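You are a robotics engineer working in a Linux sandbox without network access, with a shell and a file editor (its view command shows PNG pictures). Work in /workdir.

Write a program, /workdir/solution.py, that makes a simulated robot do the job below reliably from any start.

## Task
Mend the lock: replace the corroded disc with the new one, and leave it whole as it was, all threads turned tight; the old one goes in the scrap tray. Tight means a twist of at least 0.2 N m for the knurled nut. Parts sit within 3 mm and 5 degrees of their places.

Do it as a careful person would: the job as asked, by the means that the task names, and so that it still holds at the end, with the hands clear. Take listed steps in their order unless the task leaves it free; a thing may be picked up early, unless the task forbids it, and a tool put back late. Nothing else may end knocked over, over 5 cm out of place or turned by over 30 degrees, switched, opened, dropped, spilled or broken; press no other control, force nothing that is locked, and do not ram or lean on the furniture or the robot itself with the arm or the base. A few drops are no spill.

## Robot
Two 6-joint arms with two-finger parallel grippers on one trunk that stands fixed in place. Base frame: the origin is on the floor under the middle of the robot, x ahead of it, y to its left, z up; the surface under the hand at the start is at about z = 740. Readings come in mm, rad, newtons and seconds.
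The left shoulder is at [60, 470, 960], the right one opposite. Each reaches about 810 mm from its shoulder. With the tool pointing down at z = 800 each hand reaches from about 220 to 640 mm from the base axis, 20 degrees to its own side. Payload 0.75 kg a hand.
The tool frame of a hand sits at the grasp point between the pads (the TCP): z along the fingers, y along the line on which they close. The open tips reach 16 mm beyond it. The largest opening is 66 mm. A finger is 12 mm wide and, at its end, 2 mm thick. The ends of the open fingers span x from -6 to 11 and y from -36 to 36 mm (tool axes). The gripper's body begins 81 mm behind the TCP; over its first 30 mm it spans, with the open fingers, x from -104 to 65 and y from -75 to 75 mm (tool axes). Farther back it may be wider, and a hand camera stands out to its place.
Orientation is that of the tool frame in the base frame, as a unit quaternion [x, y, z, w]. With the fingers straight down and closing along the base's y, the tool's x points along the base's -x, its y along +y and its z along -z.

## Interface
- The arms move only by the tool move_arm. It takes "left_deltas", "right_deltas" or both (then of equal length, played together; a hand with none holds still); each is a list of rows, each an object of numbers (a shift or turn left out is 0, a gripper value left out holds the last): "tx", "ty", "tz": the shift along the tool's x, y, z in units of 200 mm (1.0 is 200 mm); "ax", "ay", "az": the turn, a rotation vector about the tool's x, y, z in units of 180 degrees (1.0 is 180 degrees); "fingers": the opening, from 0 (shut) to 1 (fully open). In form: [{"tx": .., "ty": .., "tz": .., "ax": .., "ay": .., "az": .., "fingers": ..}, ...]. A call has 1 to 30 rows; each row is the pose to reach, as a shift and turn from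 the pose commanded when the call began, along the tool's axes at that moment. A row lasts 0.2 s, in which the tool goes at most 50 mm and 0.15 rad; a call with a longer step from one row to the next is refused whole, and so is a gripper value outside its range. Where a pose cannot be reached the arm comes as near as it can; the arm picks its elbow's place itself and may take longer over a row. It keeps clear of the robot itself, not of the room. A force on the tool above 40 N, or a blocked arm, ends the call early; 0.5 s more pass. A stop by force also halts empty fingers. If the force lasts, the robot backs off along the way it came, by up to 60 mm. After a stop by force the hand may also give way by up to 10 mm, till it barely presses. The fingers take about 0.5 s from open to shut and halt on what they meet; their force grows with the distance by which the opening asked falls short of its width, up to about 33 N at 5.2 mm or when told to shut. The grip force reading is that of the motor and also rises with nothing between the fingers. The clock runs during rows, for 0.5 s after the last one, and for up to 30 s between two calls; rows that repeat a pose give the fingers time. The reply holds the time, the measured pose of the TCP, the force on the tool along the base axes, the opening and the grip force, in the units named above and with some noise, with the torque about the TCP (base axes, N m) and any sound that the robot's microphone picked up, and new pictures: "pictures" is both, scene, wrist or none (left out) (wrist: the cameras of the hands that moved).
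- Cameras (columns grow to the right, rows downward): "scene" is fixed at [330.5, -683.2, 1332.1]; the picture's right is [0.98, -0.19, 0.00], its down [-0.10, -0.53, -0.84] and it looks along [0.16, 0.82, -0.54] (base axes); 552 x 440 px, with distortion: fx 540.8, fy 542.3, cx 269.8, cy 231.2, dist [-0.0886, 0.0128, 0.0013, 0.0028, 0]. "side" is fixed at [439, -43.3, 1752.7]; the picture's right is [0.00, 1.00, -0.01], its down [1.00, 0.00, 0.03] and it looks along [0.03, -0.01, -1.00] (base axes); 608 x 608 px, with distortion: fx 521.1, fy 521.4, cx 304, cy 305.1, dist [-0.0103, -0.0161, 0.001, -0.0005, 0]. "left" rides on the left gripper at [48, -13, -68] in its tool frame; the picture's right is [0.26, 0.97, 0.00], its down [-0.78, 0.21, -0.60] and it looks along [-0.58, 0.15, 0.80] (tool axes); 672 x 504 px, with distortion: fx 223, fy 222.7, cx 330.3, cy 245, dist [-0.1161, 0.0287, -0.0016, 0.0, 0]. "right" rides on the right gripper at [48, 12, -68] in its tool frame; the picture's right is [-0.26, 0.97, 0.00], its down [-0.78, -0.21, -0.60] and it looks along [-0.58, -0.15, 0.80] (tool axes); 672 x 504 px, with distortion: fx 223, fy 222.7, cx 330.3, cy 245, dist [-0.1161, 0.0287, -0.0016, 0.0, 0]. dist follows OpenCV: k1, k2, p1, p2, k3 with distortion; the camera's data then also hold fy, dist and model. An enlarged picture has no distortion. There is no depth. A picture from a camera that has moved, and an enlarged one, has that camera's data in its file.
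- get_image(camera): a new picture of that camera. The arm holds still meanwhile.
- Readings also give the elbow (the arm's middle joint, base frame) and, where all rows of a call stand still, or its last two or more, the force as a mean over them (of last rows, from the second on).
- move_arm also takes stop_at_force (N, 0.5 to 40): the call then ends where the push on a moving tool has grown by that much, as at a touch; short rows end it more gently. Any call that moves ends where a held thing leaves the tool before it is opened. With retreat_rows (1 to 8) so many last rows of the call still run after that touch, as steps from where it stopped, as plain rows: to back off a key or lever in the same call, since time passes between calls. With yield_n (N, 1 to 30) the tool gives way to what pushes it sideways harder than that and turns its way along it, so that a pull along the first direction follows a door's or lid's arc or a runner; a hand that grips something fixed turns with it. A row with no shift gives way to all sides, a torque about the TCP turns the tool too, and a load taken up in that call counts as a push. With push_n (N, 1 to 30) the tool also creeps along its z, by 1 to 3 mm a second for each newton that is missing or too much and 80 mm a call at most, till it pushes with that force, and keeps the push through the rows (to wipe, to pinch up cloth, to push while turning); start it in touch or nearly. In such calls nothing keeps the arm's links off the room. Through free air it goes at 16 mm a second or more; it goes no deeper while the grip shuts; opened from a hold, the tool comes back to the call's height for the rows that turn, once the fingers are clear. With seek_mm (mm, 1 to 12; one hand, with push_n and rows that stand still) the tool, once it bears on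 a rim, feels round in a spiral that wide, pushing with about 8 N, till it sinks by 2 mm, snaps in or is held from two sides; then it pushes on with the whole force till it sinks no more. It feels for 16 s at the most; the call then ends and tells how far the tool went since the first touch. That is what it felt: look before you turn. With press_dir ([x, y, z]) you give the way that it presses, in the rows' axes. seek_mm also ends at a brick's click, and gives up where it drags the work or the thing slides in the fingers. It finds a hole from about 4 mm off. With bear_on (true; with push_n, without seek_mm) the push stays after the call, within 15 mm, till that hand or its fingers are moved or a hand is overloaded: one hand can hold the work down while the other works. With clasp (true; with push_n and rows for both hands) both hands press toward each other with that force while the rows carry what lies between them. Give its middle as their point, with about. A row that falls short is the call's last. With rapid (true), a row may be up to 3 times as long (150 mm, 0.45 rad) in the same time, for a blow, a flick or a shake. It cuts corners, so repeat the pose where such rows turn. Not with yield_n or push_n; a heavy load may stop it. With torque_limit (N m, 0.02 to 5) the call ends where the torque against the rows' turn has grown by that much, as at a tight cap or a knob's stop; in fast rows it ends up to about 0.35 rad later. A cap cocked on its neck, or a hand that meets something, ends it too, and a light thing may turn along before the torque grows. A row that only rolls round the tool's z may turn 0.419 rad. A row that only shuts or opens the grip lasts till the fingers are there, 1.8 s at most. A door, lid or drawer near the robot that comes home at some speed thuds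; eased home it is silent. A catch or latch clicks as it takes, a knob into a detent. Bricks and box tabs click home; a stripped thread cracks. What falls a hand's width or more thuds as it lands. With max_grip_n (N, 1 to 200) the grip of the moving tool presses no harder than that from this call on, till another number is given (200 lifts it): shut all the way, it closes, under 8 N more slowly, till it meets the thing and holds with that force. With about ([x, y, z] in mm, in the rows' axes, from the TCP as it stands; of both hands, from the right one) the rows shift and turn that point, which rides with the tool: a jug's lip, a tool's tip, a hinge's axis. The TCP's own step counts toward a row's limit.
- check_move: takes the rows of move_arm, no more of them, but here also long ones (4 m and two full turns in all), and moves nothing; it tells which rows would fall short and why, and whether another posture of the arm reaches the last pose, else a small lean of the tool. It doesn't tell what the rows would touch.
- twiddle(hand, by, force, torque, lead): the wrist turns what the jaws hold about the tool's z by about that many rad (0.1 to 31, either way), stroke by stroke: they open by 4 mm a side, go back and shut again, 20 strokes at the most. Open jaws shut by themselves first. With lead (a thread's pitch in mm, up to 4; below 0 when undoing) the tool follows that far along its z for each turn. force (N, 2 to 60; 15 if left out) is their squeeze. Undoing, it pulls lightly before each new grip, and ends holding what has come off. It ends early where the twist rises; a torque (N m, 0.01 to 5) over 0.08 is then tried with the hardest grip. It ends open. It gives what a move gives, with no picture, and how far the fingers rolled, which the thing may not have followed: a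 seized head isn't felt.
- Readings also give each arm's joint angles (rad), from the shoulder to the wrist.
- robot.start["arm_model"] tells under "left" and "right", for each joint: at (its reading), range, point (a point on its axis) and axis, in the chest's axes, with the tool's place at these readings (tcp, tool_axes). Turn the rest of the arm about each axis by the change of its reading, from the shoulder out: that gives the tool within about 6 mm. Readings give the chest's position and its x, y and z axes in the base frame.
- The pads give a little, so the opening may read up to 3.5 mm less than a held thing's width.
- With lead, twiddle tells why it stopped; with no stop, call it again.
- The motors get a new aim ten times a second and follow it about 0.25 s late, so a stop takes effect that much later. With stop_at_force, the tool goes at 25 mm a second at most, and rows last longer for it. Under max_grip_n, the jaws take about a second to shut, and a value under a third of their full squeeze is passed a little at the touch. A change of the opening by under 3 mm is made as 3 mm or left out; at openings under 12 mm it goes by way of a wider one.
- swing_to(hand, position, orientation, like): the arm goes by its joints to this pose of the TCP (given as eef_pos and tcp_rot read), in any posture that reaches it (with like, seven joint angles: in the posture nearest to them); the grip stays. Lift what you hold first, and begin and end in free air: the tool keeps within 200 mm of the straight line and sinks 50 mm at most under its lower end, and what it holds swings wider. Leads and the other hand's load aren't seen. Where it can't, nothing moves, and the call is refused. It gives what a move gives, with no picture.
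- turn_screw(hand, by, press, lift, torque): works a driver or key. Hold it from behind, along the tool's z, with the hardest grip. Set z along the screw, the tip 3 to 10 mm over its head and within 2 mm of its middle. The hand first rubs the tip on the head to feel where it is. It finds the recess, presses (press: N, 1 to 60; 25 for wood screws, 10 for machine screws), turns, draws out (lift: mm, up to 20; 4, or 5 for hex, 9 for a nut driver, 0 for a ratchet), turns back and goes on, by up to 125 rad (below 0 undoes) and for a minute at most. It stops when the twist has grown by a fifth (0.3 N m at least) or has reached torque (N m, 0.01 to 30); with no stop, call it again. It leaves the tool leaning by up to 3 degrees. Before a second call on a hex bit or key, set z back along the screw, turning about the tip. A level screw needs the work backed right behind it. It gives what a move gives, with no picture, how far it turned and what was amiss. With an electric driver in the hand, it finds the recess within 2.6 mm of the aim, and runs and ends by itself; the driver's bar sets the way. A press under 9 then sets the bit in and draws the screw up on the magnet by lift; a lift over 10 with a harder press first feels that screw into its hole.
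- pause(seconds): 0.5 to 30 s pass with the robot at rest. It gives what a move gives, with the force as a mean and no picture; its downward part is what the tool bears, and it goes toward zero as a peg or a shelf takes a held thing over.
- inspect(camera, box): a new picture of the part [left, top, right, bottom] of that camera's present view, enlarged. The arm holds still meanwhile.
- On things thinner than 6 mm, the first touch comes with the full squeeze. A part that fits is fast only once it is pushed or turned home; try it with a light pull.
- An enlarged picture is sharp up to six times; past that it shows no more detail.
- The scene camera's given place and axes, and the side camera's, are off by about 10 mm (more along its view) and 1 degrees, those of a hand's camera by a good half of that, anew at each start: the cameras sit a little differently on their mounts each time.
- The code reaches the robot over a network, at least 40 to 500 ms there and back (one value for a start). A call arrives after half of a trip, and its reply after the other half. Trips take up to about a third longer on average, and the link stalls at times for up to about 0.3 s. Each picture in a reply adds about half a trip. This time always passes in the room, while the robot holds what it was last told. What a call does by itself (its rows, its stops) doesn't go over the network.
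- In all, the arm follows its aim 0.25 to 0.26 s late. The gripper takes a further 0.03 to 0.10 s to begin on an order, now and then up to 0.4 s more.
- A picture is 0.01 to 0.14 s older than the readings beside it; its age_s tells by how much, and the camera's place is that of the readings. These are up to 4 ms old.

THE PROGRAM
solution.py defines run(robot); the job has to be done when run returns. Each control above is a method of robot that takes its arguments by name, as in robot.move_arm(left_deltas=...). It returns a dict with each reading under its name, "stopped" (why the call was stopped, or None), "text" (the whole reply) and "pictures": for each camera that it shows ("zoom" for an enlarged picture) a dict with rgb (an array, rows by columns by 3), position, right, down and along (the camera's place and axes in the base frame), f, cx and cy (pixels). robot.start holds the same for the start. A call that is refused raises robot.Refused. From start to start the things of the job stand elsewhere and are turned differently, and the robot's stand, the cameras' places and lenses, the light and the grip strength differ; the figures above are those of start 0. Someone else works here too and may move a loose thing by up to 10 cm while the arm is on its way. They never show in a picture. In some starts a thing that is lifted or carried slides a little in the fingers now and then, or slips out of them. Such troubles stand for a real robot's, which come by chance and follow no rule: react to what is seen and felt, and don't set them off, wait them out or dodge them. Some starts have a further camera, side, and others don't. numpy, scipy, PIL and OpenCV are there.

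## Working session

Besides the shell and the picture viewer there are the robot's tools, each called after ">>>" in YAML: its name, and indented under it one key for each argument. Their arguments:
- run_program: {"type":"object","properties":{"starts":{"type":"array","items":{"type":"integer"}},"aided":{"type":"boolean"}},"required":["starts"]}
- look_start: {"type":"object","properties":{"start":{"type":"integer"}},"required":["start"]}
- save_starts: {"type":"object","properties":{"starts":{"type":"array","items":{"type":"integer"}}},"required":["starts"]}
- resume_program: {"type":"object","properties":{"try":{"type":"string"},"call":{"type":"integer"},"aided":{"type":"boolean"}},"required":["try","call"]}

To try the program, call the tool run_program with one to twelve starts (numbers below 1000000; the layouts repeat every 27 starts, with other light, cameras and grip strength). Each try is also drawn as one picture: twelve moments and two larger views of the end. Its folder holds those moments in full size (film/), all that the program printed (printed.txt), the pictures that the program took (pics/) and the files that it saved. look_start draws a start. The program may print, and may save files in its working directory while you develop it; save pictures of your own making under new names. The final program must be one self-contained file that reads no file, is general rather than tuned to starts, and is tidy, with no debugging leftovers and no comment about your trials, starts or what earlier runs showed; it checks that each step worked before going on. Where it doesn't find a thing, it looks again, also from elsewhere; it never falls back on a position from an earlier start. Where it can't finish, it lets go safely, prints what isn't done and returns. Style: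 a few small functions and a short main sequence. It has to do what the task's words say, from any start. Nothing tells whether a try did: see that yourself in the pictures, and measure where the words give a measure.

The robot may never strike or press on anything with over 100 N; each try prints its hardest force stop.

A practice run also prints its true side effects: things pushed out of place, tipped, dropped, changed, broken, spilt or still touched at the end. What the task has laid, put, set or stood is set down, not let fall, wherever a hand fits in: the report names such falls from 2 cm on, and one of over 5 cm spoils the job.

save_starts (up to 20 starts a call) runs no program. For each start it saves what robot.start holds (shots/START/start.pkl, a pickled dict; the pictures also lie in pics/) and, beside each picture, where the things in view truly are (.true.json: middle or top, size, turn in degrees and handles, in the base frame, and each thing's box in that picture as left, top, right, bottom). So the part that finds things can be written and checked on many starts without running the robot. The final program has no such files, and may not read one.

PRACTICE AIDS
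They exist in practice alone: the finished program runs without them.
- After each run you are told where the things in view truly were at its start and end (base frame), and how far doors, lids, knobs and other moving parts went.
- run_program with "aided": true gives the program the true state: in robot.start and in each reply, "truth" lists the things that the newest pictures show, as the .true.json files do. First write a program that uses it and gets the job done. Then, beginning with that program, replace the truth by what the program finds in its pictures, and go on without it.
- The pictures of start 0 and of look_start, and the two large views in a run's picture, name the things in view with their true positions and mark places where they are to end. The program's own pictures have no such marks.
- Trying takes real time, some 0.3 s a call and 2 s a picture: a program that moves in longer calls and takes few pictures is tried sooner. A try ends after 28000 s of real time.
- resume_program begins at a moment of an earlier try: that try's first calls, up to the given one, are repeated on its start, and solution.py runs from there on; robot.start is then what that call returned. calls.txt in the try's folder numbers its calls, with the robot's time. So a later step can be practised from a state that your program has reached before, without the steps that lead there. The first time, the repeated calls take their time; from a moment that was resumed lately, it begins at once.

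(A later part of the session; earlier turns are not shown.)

```bash
cd /workdir && cat src/hand.py src/dev2.py; cat dv.sh mk.sh ed.py
```

```text
TIPS = pose((3.6, 0, 16))
WRIST, REACH = 216.0, 584.0
ROW_KEYS = ("tx", "ty", "tz", "ax", "ay", "az")
FULL_OPENING = 66.0
STIFFNESS = np.array([170, 170, 220, 120, 120, 15]) * 1000.0
# How far (mrad) each joint's aim has to lead it, backward and forward, to get it over its friction and its load:
# a fixed part, and one for every 100 mm that the upper arm, the forearm and the hand reach out.
LEADS = np.array([[(-2.5, 0, 0, 0), (-13, -9.5, -5, -0.8), (-9.6, 0, -1, -1.7), (-3, 0, 0, 0), (-4.4, 0, 0, -1), (-4, 0, 0, 0)],
                  [(2.5, 0, 0, 0), (6, -2.6, -2.1, -1.6), (5.6, 0, -2, -4.1), (3, 0, 0, 0), (3.4, 0, 0, -2.1), (4, 0, 0, 0)]])


class Trouble(Exception):
    """A step did not work."""


class OutOfRange(Trouble):
    """A move was not made, as the arm can't go that way."""


def hull(opening):
    """Points on the outside of a hand: fingers, body, bracket and camera."""
    fingers = [(x, side * (opening / 2 + 3 + 0.47 * back), -back) for back in (0, 10, 20, 35, 55, 74)
               for x in (-6 - 0.37 * back, 0, 6 + 0.2 * back) for side in (-1, 1)]
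    body = [(x, y, -97) for x in (-40, 0, 40) for y in (-75, -40, 0, 40, 75)]
    bracket = [(x, y, z) for x, z in ((-70, -97), (-108, -97), (-145, -125)) for y in (-30, 0, 30)]
    camera = [(x, y, z) for x, z in ((30, -88), (56, -72), (75, -100)) for y in (-32, -16, 0, 16, 32)]
    return np.array(fingers + body + bracket + camera, float)


class Hand:
    """One arm with its camera. Poses are those of the point between the fingertips, as it truly lies."""

    def __init__(self, robot, side):
        start = robot.start
        self.robot, self.side = robot, side
        self.chain = Chain(start["arm_model"][side], pose(start["chest position"], np.array(start["chest axes"]).T))
        self.chain.tool = self.chain.tool @ TIPS
        self.shoulder = self.chain.points[1]
        self.bones = np.linalg.norm(np.diff(self.chain.points[[1, 2, 4]], axis=0), axis=1)
        self.note(start)
        self.aim, self.bias = self.joints.copy(), np.zeros((2, 6))
        self.lens = View(start["pictures"][side])
        self.mount = self.read_mount = inverse(self.lens.read) @ self.read
        self.error = np.zeros(6)
        self.part = self.load = None
        self.adrift = False

    def note(self, reply):
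        axes = Rotation.from_quat(reply[self.side + "_tcp_rot"]).as_matrix()
        self.note_pose(pose(reply[self.side + "_eef_pos"], axes) @ TIPS,
                       np.array(reply[self.side + "_joint angles"])[Chain.MOVING])
        self.opening = reply[self.side + "_grip_width"]
        self.force = np.array(reply[self.side + "_force"])
        self.torque = np.array(reply[self.side + "_torque"])
        self.text = reply.get("text", "")

    def note_pose(self, read, coarse):
        fine = self.chain.solve(read, coarse)
        self.read, self.joints = read, coarse if fine is None or np.abs(fine - coarse).max() > 0.05 else fine

    def arm(self, place):
        """From the shoulder to the wrist."""
        return place[:3, 3] - WRIST * place[:3, 2] - self.shoulder

    def swivel(self, place):
        """The turn about the vertical from straight ahead to where the arm points."""
        x, y = unit(self.arm(place)[:2])
        return np.array([[x, -y, 0], [y, x, 0], [0, 0, 1]])

    def twist(self, place):
        """How far the hand is turned about the vertical from where the arm points."""
        return yaw_of(self.swivel(place).T @ -place[:3, :3])

    def truly(self, read):
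        shift, twist = self.error.reshape(2, 3) @ self.swivel(read).T
        return pose(read[:3, 3] + shift, turn(twist) @ read[:3, :3])

    def as_read(self, true):
        read = true
        for _ in range(3):
            shift, twist = self.error.reshape(2, 3) @ self.swivel(read).T
            read = pose(true[:3, 3] - shift, turn(-twist) @ true[:3, :3])
        return read

    def correct(self, true, read):
        self.error = (gap(read, true).reshape(2, 3) @ self.swivel(read)).ravel()

    @property
    def now(self):
        return self.truly(self.read)

    @property
    def eye(self):
        return self.now @ inverse(self.mount)

    @property
    def holding(self):
        return self.part is not None and self.opening > self.part.kind.width / 2

    def strain(self, goal):
        """How awkward a pose is for the arm; infinite out of reach, and where the wrist would be straight."""
        if np.linalg.norm(self.arm(goal)) > REACH + 30 or abs(self.twist(goal)) > 1.95:
            return np.inf
        read, (upper, fore) = self.as_read(goal), self.bones
        arm = self.arm(read)
        span, out = np.linalg.norm(arm), np.linalg.norm(arm[:2])
        if span > REACH or out < 190:
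            return np.inf
        forearm = np.arctan2(arm[2], out) - np.arccos((span ** 2 + fore ** 2 - upper ** 2) / (2 * span * fore))
        bend = wrapped(forearm - np.arctan2(read[2, 2], read[:2, 2] @ arm[:2] / out))
        if bend < 0.3:
            return np.inf
        return self.twist(goal) ** 2 + (max(span - REACH + 30, 0) / 12) ** 2 + (max(0.55 - bend, 0) / 0.12) ** 2

    def leads(self, joints):
        """The least and the greatest lead of each joint in this posture."""
        links = self.chain.frames(joints)
        places = [carried(links[k], self.chain.points[k]) for k in (1, 2, 4)] + [(links[-1] @ self.chain.tool)[:3, 3]]
        reaches = np.diff(places, axis=0)[:, :2] @ unit((places[2] - places[0])[:2]) / 100
        return np.sort(LEADS @ np.r_[1, reaches] / 1000 + self.bias, axis=0)

    def obey(self, call, aim, **arguments):
        """Makes a call that moves the arm to this aim. After a stop, the commanded pose is unknown."""
        try:
            reply = call(**arguments)
        except self.robot.Refused as refusal:
            raise OutOfRange(f"the {self.side} arm refused a move: {refusal}")
        self.note(reply)
        self.aim = np.array(aim)
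        LOG(self, 'send', reply)  # DEV
        if reply["stopped"]:
            self.aim, self.adrift = self.joints.copy(), True
            raise Trouble(f"the {self.side} arm was stopped: {reply['stopped']}")
        if self.part is not None and not self.holding:
            raise Trouble(f"the {self.part.kind.name} slipped out of the {self.side} hand")

    def send(self, aims, opening=None, **options):
        """Plays these joint aims, one a row."""
        back = TIPS @ inverse(self.chain.pose(self.aim))
        rows = []
        for aim in aims:
            step = gap(np.eye(4), back @ self.chain.pose(aim) @ inverse(TIPS))
            rows.append(dict(zip(ROW_KEYS, (step / ([200] * 3 + [np.pi] * 3)).tolist())))
            if opening is not None:
                rows[-1]["fingers"] = min(1.0, opening / FULL_OPENING)
        self.obey(self.robot.move_arm, aims[-1], **{self.side + "_deltas": rows}, **options)

    def easy_aim(self, joints):
        return joints + self.leads(joints).mean(0)

    def swing(self, aim):
        """Goes by the joints to this aim, which is then known to be the commanded one."""
        tool = self.chain.pose(aim) @ inverse(TIPS)
        self.obey(self.robot.swing_to, aim, hand=self.side, position=tool[:3, 3].tolist(),
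                  orientation=Rotation.from_matrix(tool[:3, :3]).as_quat().tolist(), like=np.insert(aim, 2, 0).tolist())
        self.adrift = False

    def joints_for(self, goal, near, slack=0.0):
        """Joint angles for a pose, which may be drawn in toward the shoulder by slack to get within reach."""
        read = self.as_read(goal)
        arm = self.arm(read)
        read[:2, 3] -= unit(arm[:2]) * np.clip(np.linalg.norm(arm) - REACH - 10, 0, slack)
        joints = self.chain.solve(read, near)
        if joints is None or joints[2] < 0.3:
            raise OutOfRange(f"the {self.side} arm does not reach {goal[:3, 3].round()}")
        return joints

    def course(self, goals, pace, spin):
        """Joint angles, one set a row, along straight lines through these poses."""
        course, start = [self.joints], self.now
        for goal in goals:
            step = gap(start, goal)
            rows = int(np.ceil(1.3 * max(np.linalg.norm(step[:3]) / pace, np.linalg.norm(step[3:]) / spin, 0.5)))
            for share in np.arange(1, rows + 1) / rows:
                eased = share - 0.6 * np.sin(2 * np.pi * share) / (2 * np.pi) if rows > 2 else share
                course.append(self.joints_for(between(start, goal, eased), course[-1], 150 * (share < 1)))
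            start = goal
        return np.array(course)

    def aims_along(self, course):
        """Aims that lead each joint through a course by as much as it trails."""
        lead, aims = np.clip(self.aim - self.joints, *self.leads(self.joints)), []
        for before, joints in zip(course, course[1:]):
            low, high = self.leads(joints)
            wanted = np.clip(lead + (joints - before) * 500 * (high - low), low, high)
            if np.abs(wanted - lead)[1] > 0.02 or not aims:
                aims.append(before + lead + 0.75 * (wanted - lead))
            lead = wanted
            aims.append(joints + lead)
        return aims

    def move(self, *goals, pace=25.0, spin=0.09, opening=None, free=True, **options):
        """Goes through these poses; free means that nothing is touched, so that the arm shows how it trails."""
        course = self.course(goals, pace, spin)
        aims = self.aims_along(course)
        aims = list(short_steps(self.chain, self.aim, aims + aims[-1:] * 2 * free, 0.4 if options.get("rapid") else 0.14))
        for first in range(0, len(aims), 30):
            self.send(aims[first:first + 30], opening, **options)
        if free and not self.adrift:
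            pushed = np.isclose(self.aim - course[-1], self.leads(course[-1]))
            late = np.clip(course[-1] - self.joints, -0.01, 0.01) * (0.1, 0.25, 0.15, 0, 0.1, 0)
            self.bias = np.clip(self.bias + pushed * late, -0.012, 0.012)

    def lower(self, goal):
        """Goes on straight down in short steps, to the height of this pose or till something bears the hand."""
        free = self.force[2]
        for _ in range(int((self.now[2, 3] - goal[2, 3]) / 2.5) + 4):
            above = self.now[2, 3] - goal[2, 3]
            if above < 0.7 or self.force[2] > free + 3.5:
                return
            step = np.linalg.solve(self.chain.slopes(self.joints)[0], np.r_[-UP * np.clip(above, 1.5, 3), 0, 0, 0])
            self.send([self.aim + step] * 3)

    def push_down(self, newtons):
        """Presses harder by about this much, and gives way to what pushes sideways."""
        push = np.r_[self.force[:2] / 2, -newtons]
        self.send([self.aim + self.chain.slopes(self.joints)[0][:3].T @ push / STIFFNESS] * 2)

    def grip(self, opening, force=200):
        self.send([self.aim] * 3, opening, max_grip_n=force)

    def look(self, points=None, margin=0):
        """A picture from this hand, enlarged round these points of the room."""
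        if points is None:
            view = View(self.robot.get_image(camera=self.side)["pictures"][self.side])
        else:
            size = self.lens.size
            spots = np.clip(self.lens.pixels(carried(inverse(self.eye), points)), 0, size)
            low, high = spots.min(0) - margin, spots.max(0) + margin
            half = size * np.clip(((high - low) / size).max(), 1 / 6, 0.62) / 2
            middle = np.clip((low + high) / 2, half, size - half)
            box = [int(edge) for edge in (*middle - half, *middle + half)]
            view = View(self.robot.inspect(camera=self.side, box=box)["pictures"]["zoom"])
        self.note_pose(view.read @ self.read_mount, self.joints)
        LOG(self, 'look', view)  # DEV
        return view

    def fingers(self):
        return fingers_in_view(self.mount, self.opening)

    def in_the_way(self):
        """The fingers and what they hold, as things that hide others."""
        if self.part is None:
            return self.fingers()
        return self.fingers() + [([self.part.kind.bulk(3)], self.mount @ self.load)]

    def find_fingers(self):
        """Learns how the camera sits on the hand, from the fingertips in its picture."""
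        edges = finger_edges(self.opening)
        view = self.look(carried(self.now, edges[:, :3]), 40)
        start, _ = best_shift(view, self.mount, edges, lattice((17, 14, 20), 1.5), 4)
        mount, share = fit(view, start, lambda seen, reach: edge_matches(view, seen, edges, reach),
                           [10] * 3 + [0.005] * 3, (8, 5, 3, 2))
        if share > 0.8:
            self.mount = mount
        DRAW(view, mount, edge_matches(view, mount, edges, 2), f'fingers {share:.2f} {inverse(mount)[:3,3]}')  # DEV
        return share > 0.8

    def see_load(self):
        """Measures how the part lies in the fingers; tells whether it shows there as it should."""
        kind = self.part.kind
        view = self.look(carried(self.now @ self.load, block(*np.minimum(kind.size[:2] + 5, 48), 0, kind.size[2])), 10)
        for reach in (4, 12):
            seen, share, clear = fit_part(view, self.mount @ self.load, kind, self.fingers(), reach, 0.04)
            NOTE_LOAD(self, view, seen, share, clear)  # DEV
            if share > 0.5:
                self.load = inverse(self.mount) @ seen
                return True
        return False


import pickle, time
np.set_printoptions(precision=1, suppress=True, linewidth=200)
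RECORD=[]; COUNT={'calls':0,'draw':0,'t0':time.time()}; RESUME=None
class Counting:
    def __init__(s,robot): s.r=robot; s.start=robot.start; s.Refused=robot.Refused; s.last=robot.start; s.truth=None
    def __getattr__(s,name):
        def call(**kw):
            COUNT['calls']+=1; s.last=getattr(s.r,name)(**kw)
            if s.last.get('truth'): s.truth=s.last['truth']
            return s.last
        return call
OUT=open('dev.txt','w')
def SAY(*a): print(f"[{COUNT['calls']}]",*a,file=OUT,flush=True)
def LOG(h,kind,x):
    e=dict(call=COUNT['calls'],kind=kind,side=h.side,aim=h.aim.copy(),joints=h.joints.copy(),read=h.read.copy(),now=h.now,lead=h.leads(h.joints),bias=h.bias.copy(),mount=h.mount.copy(),opening=h.opening,force=h.force,torque=h.torque,load=h.load,part=h.part and h.part.kind.name,truth=h.robot.last.get('truth'))
    if kind=='send':
        e['time']=x['time']; heard=[l for l in x['text'].split('\n') if l.startswith('heard')]
        if x['stopped'] or heard: SAY('!!',h.side,'t',x['time'],h.now[:3,3],'F',h.force,'w',h.opening,x['stopped'],heard)
    RECORD.append(e)
def DRAW(view,seen,m,label):
    im=view.rgb.copy()
    if len(m):
        ok=(m[:,7]>0)&(np.abs(misses(view,seen,m))<1.5)
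        for p,o in zip(view.pixels(carried(seen,m[:,:3])),ok): cv2.circle(im,(int(p[0]*16),int(p[1]*16)),14,(0,255,0) if o else (255,0,0),-1,cv2.LINE_AA,4)
    cv2.putText(im,label,(5,im.shape[0]-8),0,0.5,(255,0,255),2); COUNT['draw']+=1
    cv2.imwrite(f"d{COUNT['calls']:04d}_{COUNT['draw']:03d}.jpg",im[:,:,::-1])
def NEAR(robot,name,p):
    name={'new disc':'disc','corroded disc':'disc'}.get(name,name)
    t=[t for t in (robot.last.get('truth') or []) if name in t['name'] and 'centre' in t and 'goal' not in t['name']]
    t=sorted(t,key=lambda t:np.linalg.norm(np.array(t['centre'])-p))[:1]
    return ' '.join(f"T{np.round(t['centre'],1)} z{t['foot_top_z'][0]} y{t['yaw']} t{t['tilt']}" for t in t)
def TRUTH(h): return NEAR(h.robot,h.part.kind.name,(h.now@h.load)[:3,3])
def NOTE_SIGHT(b,h,v,T,sh,match,reach):
    d=gap(h.now,b.lock@inverse(T)@h.mount); SAY('  sight',h.side[0],reach,round(sh,2),d[:3],np.degrees(d[3:])); DRAW(v,T,match(T,3),f'sight {sh:.2f}')
def NOTE_LOAD(h,v,T,sh,cl):
    d=gap(h.now@h.load,h.eye@T); SAY('  load',h.part.kind.name,round(sh,2),round(float(cl),2),d[:3],np.degrees(d[3:]),'w',h.opening); DRAW(v,T,matcher(v,h.part.kind.solids,h.fingers())(T,3),f'load {sh:.2f}')
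def ATT(k): return 'up' if k.righted is None else 'side' if k.oblong else 'flip'
def NOTE_PART(h,part,kind,place,v,T,sh,others):
    Q=h.eye@T; d=gap(place,Q); SAY('  examine',kind.name,ATT(kind),round(sh,2),d[:3],np.degrees(d[3:]),'at',Q[:3,3],np.degrees(yaw_of(Q)).round(1),NEAR(h.robot,kind.name,Q[:3,3])); DRAW(v,T,matcher(v,kind.solids,others)(T,3),f'part {ATT(kind)} {sh:.2f}')
    RECORD[-1].update(start=inverse(h.eye)@place,what=kind.name,lock=inverse(h.eye)@BENCH[0].lock,shut=BENCH[0].cover.fitted)
BENCH=[None]
KINDS={k.name:k for k in (DISC,NEW_DISC,OLD_DISC,KNOB,NUT,COVER,TRAY)}
def STATE(b):
    T=b.things(); ix=lambda L,x:None if x is None else L.index(x)
    return dict(calls=COUNT['calls'],lock=b.lock,table=b.table,bare=b.bare,busy=ix(b.hands,b.busy),old=ix(T,b.old_disc),
      things=[dict(kind=t.kind.name,offset=t.offset,fitted=t.fitted,fallen=t.fallen,place=t.place,error=t.error,fitting=t.fitting and (ix(b.hands,t.fitting[0]),t.fitting[1])) for t in T],
      hands=[{k:getattr(h,k) for k in ('aim','joints','read','bias','mount','opening','error','adrift')} for h in b.hands])
STATES={}
def STEP(b,count,steps):
    BENCH[0]=b
    if RESUME and count<RESUME[1]: return True
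    if RESUME and count==RESUME[1]:
        s=pickle.load(open(f'/workdir/runs/{RESUME[0]}/states.pkl','rb'))[count]; T=b.things(); COUNT['calls']=s['calls']
        b.lock,b.table,b.bare=s['lock'],s['table'],s['bare'][-len(CELLS):]; b.busy=None if s['busy'] is None else b.hands[s['busy']]; b.old_disc=None if s['old'] is None else T[s['old']]
        for t,d in zip(T,s['things']):
            t.__dict__.update(d); t.kind=KINDS[d['kind']]; t.fitting=d['fitting'] and (b.hands[d['fitting'][0]],d['fitting'][1])
        for h,d in zip(b.hands,s['hands']): h.__dict__.update(d)
    STATES[count]=pickle.loads(pickle.dumps(STATE(b))); pickle.dump(STATES,open('states.pkl','wb')); pickle.dump(RECORD,open('log.pkl','wb'))
    SAY('=====',count,steps[count][0],'t',b.hands[0].robot.last.get('time'),'real',round(time.time()-COUNT['t0']))
    if count==STOP_AT: raise SystemExit
STOP_AT=None
_run=run
def run(robot):
    if RESUME: robot.start=pickle.load(open(f'/workdir/runs/{RESUME[0]}/start.pkl','rb'))
    pickle.dump(dict(robot.start),open('start.pkl','wb'))
    try: _run(Counting(robot))
    except SystemExit: pass
    except Exception as e:
        import traceback; SAY('CRASH',traceback.format_exc()); print('CRASH',repr(e))
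    finally: pickle.dump(RECORD,open('log.pkl','wb')); SAY('END real',round(time.time()-COUNT['t0']))
#!/bin/bash
# dv.sh run [from-step [to-step]]
awk -v a=${2:-0} -v b=${3:-99} '/=====/{s=$3} s>=a && s<=b' runs/$1/dev.txt | sed 's/  */ /g; s/\[ /[/g; s/ \]/]/g; s/\. / /g; s/\.\]/]/g; s/\.0\b//g' | cut -c1-200
#!/bin/bash
# dev build; extra arguments are lines appended
cd /workdir/src; cat geo.py edges.py marks.py parts.py chart.py chain.py hand.py bench.py job.py dev2.py > ../solution.py
for l in "$@"; do echo "$l" >> ../solution.py; done
python3 -m pyflakes ../solution.py 2>/dev/null | grep -v redefinition; python3 -m py_compile ../solution.py
def sub(p,*pairs):
    p='/workdir/src/'+p+'.py'; s=open(p).read()
    for a,b in pairs:
        assert s.count(a)==1,(p,a,s.count(a))
        s=s.replace(a,b)
    open(p,'w').write(s)
def cut(p,a,b,new):
    p='/workdir/src/'+p+'.py'; s=open(p).read(); i=s.index(a); j=s.index(b,i) if b else len(s)
    open(p,'w').write(s[:i]+new+s[j:])
```

```bash
cd /workdir && cat src/bench.py src/parts.py
```

```text
TABLE_GUESS = 740.0
CRUISE = 96.0
PLINTH = Solid([(x, y, z) for x in (-200, 196) for y in (-650, 650) for z in (700, 860)])
# Places of the left hand (fingertips, heading, lean); those of the right one mirror them.
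HOME = (310, 240, 740)
RESTS = (((290, 390, 880), 0.0, 0.0), ((260, 260, 900), -0.6, 0.0), ((330, 470, 900), 0.3, 0.0))
LOOKOUTS = (((430, 130, 1030), -0.3, 0.2), ((330, 210, 1030), -0.3, 0.0))
MORE_LOOKOUTS = (((480, 330, 1030), 0.0, 0.25), ((360, 50, 1030), -0.5, 0.1), ((300, 420, 1030), 0.0, 0.0))
LEANS = np.r_[-0.4:-0.05:0.1, 0.1:0.81:0.05]
# A toppled part is taken with one of these headings and leans, and set down with the hand tipped by TUMBLE.
TUMBLING, TUMBLE = ((0.0, -0.66), (np.pi, 0.84)), 1.5


def station(hand, place, heading, lean):
    side = 1 if hand.side == "left" else -1
    return leaning(np.multiply(place, (1, side, 1)), side * heading, lean)


class Thing:
    """A loose thing, or a part of the lock with its seat there. Fitted means on its pin; fallen, that it may lie any way."""

    def __init__(self, kind, *offset):
        self.kind, self.offset, self.fitted = kind, np.array(offset, float), bool(offset)
        self.place = self.fitting = self.error = None
        self.fallen = False


class Bench:
    """What is known of the table, the lock and the hands, and the ways to find it out."""

    def __init__(self, robot):
        self.hands = [Hand(robot, side) for side in ("left", "right")]
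        self.knobs = [Thing(KNOB, 0, y, KNOB_SEAT) for y in SPINDLES]
        self.discs = [Thing(DISC, 0, y, DISC_SEAT) for y in SPINDLES]
        self.nut, self.cover = Thing(NUT, 0, STUD, NUT_SEAT), Thing(COVER, 0, 0, COVER_SEAT)
        self.new_disc, self.tray = Thing(NEW_DISC), Thing(TRAY)
        self.old_disc = self.lock = self.bare = self.busy = None
        self.table = TABLE_GUESS

    def things(self):
        return [*self.knobs, *self.discs, self.nut, self.cover, self.new_disc, self.tray]

    def at_rest(self, but=None):
        held = [but] + [hand.part for hand in self.hands]
        return [thing for thing in self.things() if thing.place is not None and thing not in held]

    def seat(self, part):
        return self.lock @ pose(part.offset)

    def lock_solids(self, but=None):
        """The lock as it shows now."""
        shut = self.cover.fitted and but is not self.cover
        solids = [WOOD, SHUT] if shut else [WOOD, PLATE, FENCE]
        for y in SPINDLES:
            solids += placed(PIN, pose((0, y, 0)))
        for part in [*self.knobs, self.nut] if shut else [*self.discs, self.new_disc]:
            if part.fitted and part is not but:
                solids += placed(part.kind.body[:3], pose(part.offset))
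        return solids

    def obstacles(self, but=None):
        """Plain solids round all that stands on the table, in the room's frame."""
        things = [placed([thing.kind.bulk()], thing.place)[0] for thing in self.at_rest(but)]
        return [PLINTH] + placed(LOCK_BULK, self.lock) + things

    def relief(self):
        """For each cell: the height at which a loose thing would lie there."""
        heights = np.full(CELLS.shape[:2], self.table)
        for solid in placed([WOOD, SHUT if self.cover.fitted else PLATE], self.lock):
            heights[covered([solid])] = solid.top
        return heights

    def aloft(self, goal):
        """A pose raised to the height for travel, which is greater with the cover, as that may hang askew."""
        height = CRUISE + 35 * any(hand.part is self.cover for hand in self.hands)
        return raised(goal, max(0.0, self.table + height - goal[2, 3]))

    def fly(self, hand, *goals, **options):
        """Goes through free air: straight where the arm's range allows, or else by the joints and higher up."""
        try:
            hand.move(*goals, **options)
        except OutOfRange:
            for goal in (hand.now, goals[-1]):
                hand.swing(hand.easy_aim(hand.joints_for(raised(self.aloft(goal), 50), hand.chain.rest, 80)))
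            if options.get("opening"):
                hand.grip(options["opening"])

    def rise(self, hand):
        if hand.now[2, 3] < self.aloft(hand.now)[2, 3] - 8:
            self.fly(hand, self.aloft(hand.now), pace=15, free=False)

    def travel(self, hand, goal, opening=None):
        """Takes the hand, high over all things, to above this pose; the other hand makes way."""
        if self.busy not in (None, hand):
            self.rest(self.busy)
        self.busy = hand
        self.rise(hand)
        start, end = hand.now, self.aloft(goal)
        roll = hand.twist(end) - hand.twist(start) + yaw_of(hand.swivel(start).T @ hand.swivel(end))
        halfway = pose((start[:3, 3] + end[:3, 3]) / 2, turn(UP * roll / 2) @ start[:3, :3])
        self.fly(hand, *[halfway] * int(abs(roll) > 2), end, opening=opening, pace=25 if hand.part else 35, spin=0.12)
        hand.swing(hand.aim)

    def rest(self, hand):
        self.travel(hand, station(hand, *RESTS[0]))
        self.busy = None

    def wake(self):
        """Brings the hands to rest and has each camera find its fingers."""
        for hand in self.hands:
            for rest in RESTS:
                hand.swing(hand.easy_aim(hand.joints_for(station(hand, *rest), hand.joints)))
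                if hand.find_fingers():
                    break
            else:
                raise Trouble(f"the {hand.side} camera does not see its fingers")

    def lock_in_view(self, hand, view):
        """The hand's pose in the frame of the whole lock, or None where that does not show."""
        guesses = list(knob_rows(chart(view, hand.eye, hand.fingers(), self.table + 60), self.table))
        for guess in guesses:
            close = hand.look(carried(guess, block(60, 160, 0, 68)))
            seen, share = fit(close, inverse(hand.eye) @ guess, matcher(close, self.lock_solids(), hand.fingers()),
                              [20] * 3 + [0.08] * 3, (20, 14, 10, 6, 4, 3), (0, 0, 50))
            SAY('lock in view', hand.side, round(share, 2))  # DEV
            if share > 0.7:
                return inverse(seen) @ hand.mount
        return None

    def survey(self):
        """Looks over the table with both hands: finds the lock, the bare table, the tray and the new disc."""
        pictures, sightings = [], {}
        for hand in self.hands:
            for count, lookout in enumerate(LOOKOUTS + MORE_LOOKOUTS):
                if count >= len(LOOKOUTS) and hand in sightings:
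                    break
                self.travel(hand, station(hand, *lookout))
                pictures.append((hand, hand.read, hand.look()))
                found = None if hand in sightings else self.lock_in_view(hand, pictures[-1][2])
                if found is not None:
                    sightings[hand] = (hand.read, found)
        if not sightings:
            raise Trouble("the lock is not to be seen")
        probes = [(0, -60, 0), (0, 0, 0), (0, 60, 0)]
        self.lock = levelled(*(np.vstack([carried(pair[k], probes) for pair in sightings.values()]) for k in (1, 0)))
        self.table = self.lock[2, 3]
        for hand, (read, found) in sightings.items():
            hand.correct(self.lock @ found, read)
        charts = [chart(view, hand.truly(read) @ inverse(hand.mount), hand.fingers(), self.relief() + 8)
                  for hand, read, view in pictures]
        self.bare = cv2.medianBlur(votes(charts, *BARE), 5) > 0
        for part in self.things():
            if part.fitted:
                part.place = self.seat(part)
            elif not self.pick_out(part, charts, 0.5):
                self.search(part)
        SAY('lock', self.lock[:3, 3], np.degrees(yaw_of(self.lock)), 'disc', self.new_disc.place[:3, 3], 'tray', self.tray.place[:3, 3])  # DEV

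    def chart(self, hand):
        view, lock = hand.look(), [WOOD, SHUT if self.cover.fitted else PLATE]
        return chart(view, hand.eye, hand.in_the_way() + [(lock, inverse(hand.eye) @ self.lock)], self.relief() + 8)

    def candidates(self, thing, charts, least, ground, weight):
        """The places where these charts seem to show a thing, the likeliest first."""
        kind, last, heights = thing.kind.proper, thing.place, self.relief()
        merits, yaws = np.swapaxes([likeness(names, kind, ground, weight) for names in charts], 0, 1)
        handicap = np.zeros(CELLS.shape[:2]) if last is None else distances(last) / 1000
        for other in self.at_rest(thing):
            handicap += 9 * (distances(other.place) < 18) * (other.kind.colours == kind.colours)
        for _ in range(5):
            best = np.unravel_index((merits - handicap).argmax(), merits.shape)
            SAY('candidate', kind.name, round(merits[best], 2), CELLS[best[1:]], 'was', None if last is None else last[:2, 3])  # DEV
            if merits[best] < least:
                return
            yaw = 0.0 if last is None else yaw_of(last)
            yaw += kind.oblong * wrapped(2 * (yaws[best] - yaw)) / 2
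            place = upright((*CELLS[best[1:]], heights[best[1:]]), yaw)
            yield place
            handicap += 9 * (distances(place) < 25)

    def pick_out(self, thing, charts, least, ground=BARE):
        """Goes by the colours alone to find a thing on these charts; tells whether it is there."""
        place = next(self.candidates(thing, charts, least, ground, 0.3), None)
        if place is not None:
            thing.place = place
        return place is not None

    def lookouts(self, near):
        """Hands and their poses from which to look for a thing: over this place, then all over the table."""
        hands = sorted(self.hands, key=lambda hand: np.linalg.norm(hand.shoulder - near))
        way = (np.maximum(near, (300, -np.inf, 0)) - hands[0].shoulder)[:2]
        over = hands[0].shoulder[:2] + unit(way) * np.clip(np.linalg.norm(way), 260, 470)
        yield hands[0], leaning((*over, self.table + 240), np.arctan2(way[1], way[0]), 0)
        for lookouts, hand in itertools.product((LOOKOUTS, MORE_LOOKOUTS), hands):
            for lookout in lookouts:
                yield hand, station(hand, *lookout)

    def search(self, thing):
        """Looks for a thing from one lookout after another, and closely at whatever might be it."""
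        best = doubtful = 0.6
        for hand, lookout in self.lookouts((self.lock if thing.place is None else thing.place)[:3, 3]):
            self.travel(hand, lookout)
            charts = [self.chart(hand)]
            if thing is self.tray:
                if self.pick_out(thing, charts, 0.5):
                    return
                continue
            for place in self.candidates(thing, charts, 0.3, BARE + ("black", "wood"), 0.6):
                best = max(best, self.examine(hand, thing, place, 14, best, thing.fallen))
                if best > 0.7:
                    return
        if best == doubtful:
            thing.fallen = True
            raise Trouble(f"the {thing.kind.name} is not to be seen")

    def sight(self, hand, part, rough=False):
        """Corrects the hand's idea of where it is, from a picture of the lock round this part's seat."""
        pivot = (0, part.offset[1], 60)
        view = hand.look(np.vstack([carried(self.lock @ pose(pivot), block(45, 60, -30, 8)),
                                    carried(hand.now, block(18, 18, -8))]))
        solids, others = self.lock_solids(hand.part), hand.in_the_way()
        near = solids + [BARE_STUD] * (hand.part is part) if part is self.nut else [WOOD_BULK] + solids[1:]
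        match = matcher(view, near, others, 50 if SHUT in solids else None)
        start = inverse(hand.eye) @ self.lock
        for reach in (0, 12, 24)[rough:]:
            shifts = lattice((reach, reach, 0.7 * reach), max(1.5, reach / 10))
            seen, _ = best_shift(view, start, outline(solids, start, others), shifts, 4)
            seen, share = (fit(view, seen, match, [10] * 3 + [0.06] * 3, (14, 10, 6, 4, 3), pivot) if reach
                           else fit(view, seen, match, [3] * 3 + [0.015] * 3, (10, 6, 4, 3), pivot))
            NOTE_SIGHT(self, hand, view, seen, share, match, reach)  # DEV
            if share > (0.5 if reach else 0.45):
                return hand.correct(self.lock @ inverse(seen) @ hand.mount, hand.read)
        raise Trouble("the lock does not look as it should")

    def examine(self, hand, part, place, reach, least=0.55, any_way=False):
        """Measures how a part lies at this place. Returns the share of its outline that shows, or 0 if that is too small."""
        half = np.minimum(part.kind.proper.size[:2], 45 if reach <= 8 else np.inf) + reach + 5
        view = hand.look(carried(place, block(*half, 0, 30 if any_way else part.kind.size[2])))
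        others = hand.fingers() + [(self.lock_solids(part), inverse(hand.eye) @ self.lock)] * (part is not self.cover)
        kind, seen, share = recognise(view, inverse(hand.eye) @ place, part.kind, others, reach, any_way)
        NOTE_PART(hand, part, kind, place, view, seen, share, others)  # DEV
        if share < least:
            return 0.0
        found = hand.eye @ seen
        part.kind, part.place = kind, upright(found[:3, 3], yaw_of(found))
        return share

    def effort(self, hand, goal, opening, obstacles):
        """How awkward and how cramped a pose of the hand is; infinite where it won't do."""
        strain = hand.strain(self.aloft(goal))
        strain = strain if np.isinf(strain) else max(strain, hand.strain(goal))
        if np.isinf(strain):
            return strain
        points = carried(goal, hull(opening))
        room = min([solid.distance(points) for solid in obstacles if solid.top > goal[2, 3]], default=np.inf)
        return strain + (max(0, 20 - room) / 7) ** 2 if room > 2 else np.inf

    def best_grasp(self, kind, place, hands, headings=(), obstacles=(), rolls=()):
        """The hand, and its pose on a thing, with which that is easiest to take and to turn by these angles."""
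        options = []
        for hand, heading, lean in itertools.product(hands, headings or kind.headings, LEANS):
            grasp = leaning((0, 0, kind.hold), np.radians(heading), lean)
            effort = self.effort(hand, place @ grasp, kind.opening, obstacles) + (lean / 0.3) ** 2 + (lean < 0)
            effort += 4 * (heading not in kind.headings)
            effort += sum(hand.strain(place @ upright((0, 0, 0), roll) @ grasp) / 4 for roll in rolls)
            options.append((effort, hand, grasp))
        effort, hand, grasp = min(options, key=lambda option: option[0])
        SAY('grasp', kind.name, hand.side, round(effort, 1), np.degrees(yaw_of(-place @ grasp)).round(), np.arccos(-grasp[2, 2]).round(2))  # DEV
        if np.isinf(effort):
            raise Trouble(f"no hand gets at the {kind.name}")
        return hand, grasp

    def fitting(self, part):
        """The hand and the grasp with which a part comes off the lock and goes to where it belongs."""
        if part.fitting is None:
            hands, rolls = self.hands, (-0.9, 0.9) if part is self.nut else ()
            if part is self.old_disc:
                hands = [min(hands, key=lambda hand: np.linalg.norm(hand.shoulder - self.tray.place[:3, 3]))]
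            part.fitting = self.best_grasp(part.kind.proper, self.seat(part), hands, part.kind.on_lock, rolls=rolls)
        return part.fitting

    def wanted(self, part):
        """The hands and grasps that get a loose part on: a quarter turn nearer upright, or to where it belongs."""
        if part.kind.righted is None:
            return [self.fitting(part)]
        middle = UP * part.kind.size[2] / 2
        return [(hand, leaning(middle, *way) @ pose((0, 0, 3))) for hand in self.hands for way in TUMBLING]

    def best_place(self, kind, uses, near):
        """The roomiest place near by where a thing suits one hand and grasp out of each of these lists, or None."""
        obstacles = self.obstacles()
        free = (self.bare & ~covered(obstacles)).astype(np.uint8)
        room = cv2.distanceTransform(free, cv2.DIST_L2, 5) * CELL - kind.proper.size[0]
        spine = np.outer(np.linspace(-1, 1, 7), (0, kind.proper.size[1] - kind.proper.size[0], 0))
        costs = distances(near) / 60 + (np.maximum(50 - room, 0) / 12) ** 2 + 99 * (room < 22)
        best = (np.inf, None)
        for cell in sorted(map(tuple, np.argwhere(costs[::6, ::6] < 99) * 6), key=costs.__getitem__):
            if costs[cell] > best[0]:
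                break
            for yaw in yaw_of(self.lock) + np.radians(np.arange(0, 360, 20)):
                place = upright((*CELLS[cell], self.table), yaw)
                under = ((carried(place, spine)[:, :2] - CELLS[0, 0]) / CELL).astype(int)
                least = room[tuple(np.clip(under, 0, np.array(room.shape) - 1).T)].min()
                cost = costs[cell] + (max(40 - least, 0) / 12) ** 2 if least >= 22 else np.inf
                for ways in uses:
                    if cost < best[0]:
                        cost += min(self.effort(hand, place @ grasp, kind.opening, obstacles) for hand, grasp in ways) / 2
                best = min(best, (cost, place), key=lambda option: option[0])
        SAY('park', kind.name, round(best[0], 1), best[1] is not None and (best[1][:3, 3], np.degrees(yaw_of(best[1])).round()))  # DEV
        return best[1]

    def parking_place(self, hand):
        """A bare place for what the hand holds, from which it can be taken as wanted if there is one."""
        held, later = [(hand, inverse(hand.load))], self.wanted(hand.part)
        home = station(later[0][0] if len(later) == 1 else hand, HOME, 0, 0)
        for uses in ([held, later], [held]):
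            place = self.best_place(hand.part.kind, uses, home)
            if place is not None:
                return place
        raise Trouble(f"there is no room for the {hand.part.kind.name}")


# Colours against the table's own, as logarithms: red over green, green over blue, and green. Gleam pales some.
TINTS = {"table": [(0, 0, 0)], "shade": [(0.04, 0.1, -0.45)], "paper": [(-0.03, -0.14, 0.07)], "wood": [(0.22, 0.3, -0.6)],
         "orange": [(0.44, 0.72, -0.42), (0.4, 0.48, -0.38), (0.2, 0.2, -0.15)], "green": [(-0.54, 0.06, -0.5)],
         "brass": [(0.26, 0.89, -0.71), (0.16, 0.78, -0.2), (0.03, 0.36, 0.05)], "red": [(1.05, -0.04, -1.14)],
         "grey": [(0.02, -0.06, -0.45)], "black": [(0, -0.13, -1.1)]}


@dataclass(eq=False)
class Kind:
    """A sort of thing. Its origin is the middle of its underside; x points to its key, a notch or a mark."""
    name: str
    colours: tuple
    body: list
    key: Solid = None
    under: tuple = ()       # what shows only when it has toppled
    rings: tuple = (0, 0)   # radius of a hub or bore that tells its top, or its underside, from the other
    hold: float = 0.0       # height of the fingertips on it
    width: float = 0.0
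    opening: float = 0.0
    headings: tuple = tuple(range(-180, 180, 10))       # ways in which it lies firmly in the fingers
    on_lock: tuple = ()     # those that suit on the lock, where not all do
    catch: float = 0.0      # height over its seat at which it meets the tip of its pin
    rest: float = 0.0       # height over its seat to which it slides by itself
    righted: "Kind" = None  # of a toppled part: what a quarter turn back about its y axis makes of it

    @property
    def solids(self):
        return self.body + [self.key] * (self.key is not None)

    @property
    def size(self):
        """Half its depth, half its length, and its height."""
        return np.vstack([solid.corners for solid in self.body]).max(0)

    @property
    def proper(self):
        """The same sort of thing, the right way up."""
        return self if self.righted is None else self.righted.proper

    @property
    def oblong(self):
        return self.size[1] > 1.2 * self.size[0]

    def bulk(self, margin=0.0):
        """A plain solid round it."""
        depth, length, height = self.size + margin
        return Solid(block(depth, length, -margin, height) if self.oblong
                     else drum((depth, -margin), (depth, height), count=16))


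def face(corners, cue, spacing=1.0):
    """A flat mark, hole or face on a part, which hides nothing."""
    return Solid([(x, y, z - k) for x, y, z in corners for k in (0, 0.01)], cue, spacing, opaque=False)


def slot(inner, outer, half, height):
    return [(x, y, height) for x in (inner, outer) for y in (-half, half)]


def disc(name, colour, cue):
    body = [Solid(drum((15, 0), (15, 9)), cue, 1.5), Solid(drum((7, 9), (7, 12))),
            face(drum((15, 9.02)), ANY, 1.5), face(drum((3.5, 12.02), count=20), ANY)]
    under = (face(drum((15, -0.02)), ANY, 1.5), face(drum((3.5, -0.02), count=20), ANY))
    return Kind(name, (colour,), body, face(slot(9.5, 14.8, 2.5, 9.05), ANY, 0.6), under, (7, 0), hold=3.5, width=30, opening=38,
                headings=tuple(np.arange(-157.5, 180, 45)), on_lock=(-67.5, 67.5), catch=27)


DISC, NEW_DISC = disc("disc", "brass", ANY), disc("new disc", "brass", WARM)
OLD_DISC = disc("corroded disc", "green", COOL)
KNOB = Kind("knob", ("orange",), [Solid(drum((12.62, 0), (12.62, 10.5), (12.23, 14.8), (11.76, 16.42), (10.8, 17)), WARM, 1.5)],
            face(slot(3.0, 11.0, 0.94, 17.2), COOL, 0.6),
            (face(drum((3.2, -0.05), count=20), DARK), face(drum((12.7, 11.4)), ANY, 1.5)), (0, 3.2), hold=4.5, width=25, opening=40, catch=9, rest=1.3)
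NUT = Kind("nut", ("grey", "shade"), [Solid(drum((14, 4), (14, 14)), ANY, 2.5), face(drum((13.9, 14.05)), ANY, 1.5),
                           face(drum((3.25, 14.05), count=20), DARK)],
           under=(Solid(drum((8.9, 0), (8.9, 4)), ANY, 1.5), face(drum((13.9, 3.95)), ANY, 1.5),
                  face(drum((3.25, -0.05), count=20), ANY)), rings=(0, 8.9), hold=6, width=28, opening=42, catch=11, rest=6)
COVER = Kind("cover", ("black", "grey"), [Solid(block(26.75, 104.1, 0, 17.5), DULL, 3)], hold=4, width=54, opening=66,
             headings=(-90, 90), catch=12.5)
TRAY = Kind("scrap tray", ("red",), [Solid(block(45, 60, 0, 22))])
TRAY_FLOOR = 4.0

# The lock's own frame lies on the table under the middle of the cover; y runs from the nut to the knobs.
DISC_SEAT, COVER_SEAT, NUT_SEAT, KNOB_SEAT = 33.0, 32.0, 50.0, 51.0
WOOD = Solid(block(41.2, 124.8, 0, 27.5, (28.4, 0.9)), WARM, 3)
WOOD_BULK = Solid(WOOD.corners)
SHUT = Solid(block(26.75, 104.1, 29, 49.5), DULL, 3)
PLATE = Solid(block(26.7, 104, 29, 32.3), COOL, 3)
FENCE = Solid([(x, y, z) for x in (19.2, 23) for y in (-60.5, 88.4) for z in (32, 35.1)], DARK, 3)
PIN = [Solid(drum((3, 33), (3, 58.5), (2, 60), count=16)), face(drum((2, 60.1), count=16), ANY, 0.7)]
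BARE_STUD = Solid(drum((3, 49.6), (3, 58.5), (2, 60), y=STUD, count=16), BRIGHT, 0.5)
LOCK_BULK = [WOOD, Solid(block(12, 148, 0, 8)), Solid(block(27, 104, 0, 35)),
             *(Solid(drum((4, 0), (4, 62), y=y, count=8)) for y in (*SPINDLES, STUD))]


def placed(solids, place):
    return [Solid(carried(place, solid.corners), solid.cue, solid.spacing, solid.opaque) for solid in solids]


def attitudes(kind):
    """A round part as it stands, as it lies on its side with its top toward x, and as it lies upside down."""
    radius, _, height = kind.size
    whole = [*kind.body, *kind.under]
    side = replace(kind, body=placed(whole, pose((-height / 2, 0, radius), turn([0, np.pi / 2, 0]))), key=None,
                   hold=radius - 5, headings=(0, 180), righted=kind)
    flipped = replace(kind, body=placed(whole, pose((0, 0, height), turn([0, np.pi, 0]))), key=None,
                      hold=4, headings=KNOB.headings, righted=side)
    return kind, side, flipped


def matcher(view, solids, others, numerals=None):
    """What a fit goes by: the outline of these solids and, given their height, the cover's numerals."""
    def match(seen, reach):
        matches = edge_matches(view, seen, outline(solids, seen, others), reach)
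        if numerals is None:
            return matches
        above = [solid for solid in solids if solid.top > numerals + 1]
        return np.vstack([matches, numeral_matches(view, seen, numerals, [(above, seen), *others], 1.5 * reach)])
    return match


def keyed(view, seen, kind, others):
    """The part turned about its axis to where its notch or mark shows, and how clearly it does."""
    edges = kind.key.outline(inverse(seen)[:3, 3])
    turned, merits = [seen @ upright((0, 0, 0), yaw) for yaw in np.radians(np.arange(0, 360, 2))], []
    for option in turned:
        spots, normals = across(view, option, edges)
        width = 0.6 * view.focal[0] / option[2, 3]
        inner, outer = view.sample(spots - width * normals), view.sample(spots + width * normals)
        clear = np.minimum(np.linalg.norm(inner - outer, axis=1) / 25, 1) * agreement(inner, outer, edges[:, 6:])
        merits.append(np.mean(clear * (edges[:, 0] < edges[:, 0].max() - 0.1)))
    merits = np.array(merits) * ~hidden(np.array([carried(option, edges[:, :3].mean(0)) for option in turned]), others)
    return turned[merits.argmax()], merits.max()


def fit_part(view, start, kind, others, reach, tilt):
    """A part's pose in the camera's frame, from a start that is right to within reach (mm).

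    Also gives the share of its outline that was found, and how clearly its key shows.
    """
    middle, scale = (0, 0, kind.size[2] / 2), view.focal[0] / start[2, 3]
    shifts = lattice((reach, reach, min(reach, 6)), max(0.6, reach / 12))
    seen, _ = best_shift(view, start, outline(kind.body, start, others), shifts, max(3, 0.8 * scale))
    match = matcher(view, kind.body, others, 18 if kind is COVER else None)
    leeway = [4, 4, 4, tilt, tilt, 0.08 if kind.oblong else 1e-3]
    seen, share = fit(view, seen, match, leeway, (14, 9, 6, 4, 3), middle)
    if kind.key is None or share < 0.3:
        return seen, share, 1.0
    seen, clear = keyed(view, seen, kind, others)
    leeway = [1, 1, 1, tilt / 3, tilt / 3, 0.1]
    return fit(view, seen, matcher(view, kind.solids, others), leeway, (4, 3, 3), middle)[0], share, clear


def shows_ring(view, seen, radius, height):
    """Whether an edge runs along a fair share of this circle on a part."""
    circles = np.reshape(drum(*[(r, height) for r in radius + np.arange(-1.3, 1.4, 0.2)], count=120), (-1, 120, 3))
    tones = cv2.blur(view.sample(view.pixels(carried(seen, circles))), (7, 1))
    return np.percentile(np.linalg.norm(tones[3:] - tones[:-3], axis=2).max(0), 70) > 8.5


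def recognise(view, start, kind, others, reach, any_way):
    """The way of lying, and the pose, with which a part best explains a picture; and the share of it that was found."""
    guesses = [(kind, np.eye(4))]
    if kind is COVER and reach > 8:
        guesses = [(kind, upright((0, y - SPINDLES[1], 0), yaw)) for y in SPINDLES for yaw in (0, np.pi)]
    elif any_way:
        proper, side, flipped = attitudes(kind.proper)
        ringed, plain = (proper, flipped) if proper.rings[0] else (flipped, proper)
        seen = fit_part(view, start, ringed, others, reach, 0.03)[0]
        guesses = [(ringed if shows_ring(view, seen, max(kind.rings), ringed.size[2]) else plain, np.eye(4))]
        guesses += [(side, upright((0, 0, 0), yaw)) for yaw in np.radians(np.arange(0, 360, 15))]
    options = []
    for kind, shift in guesses:
        seen, share, _ = fit_part(view, start @ shift, kind, others, reach, 0.03)
        numerals = len(numeral_matches(view, seen, 18, others, 2)) / 2 if kind is COVER else 0
        options.append((share + numerals / 30, kind, seen, share))
    return max(options, key=lambda option: option[0])[1:]
```

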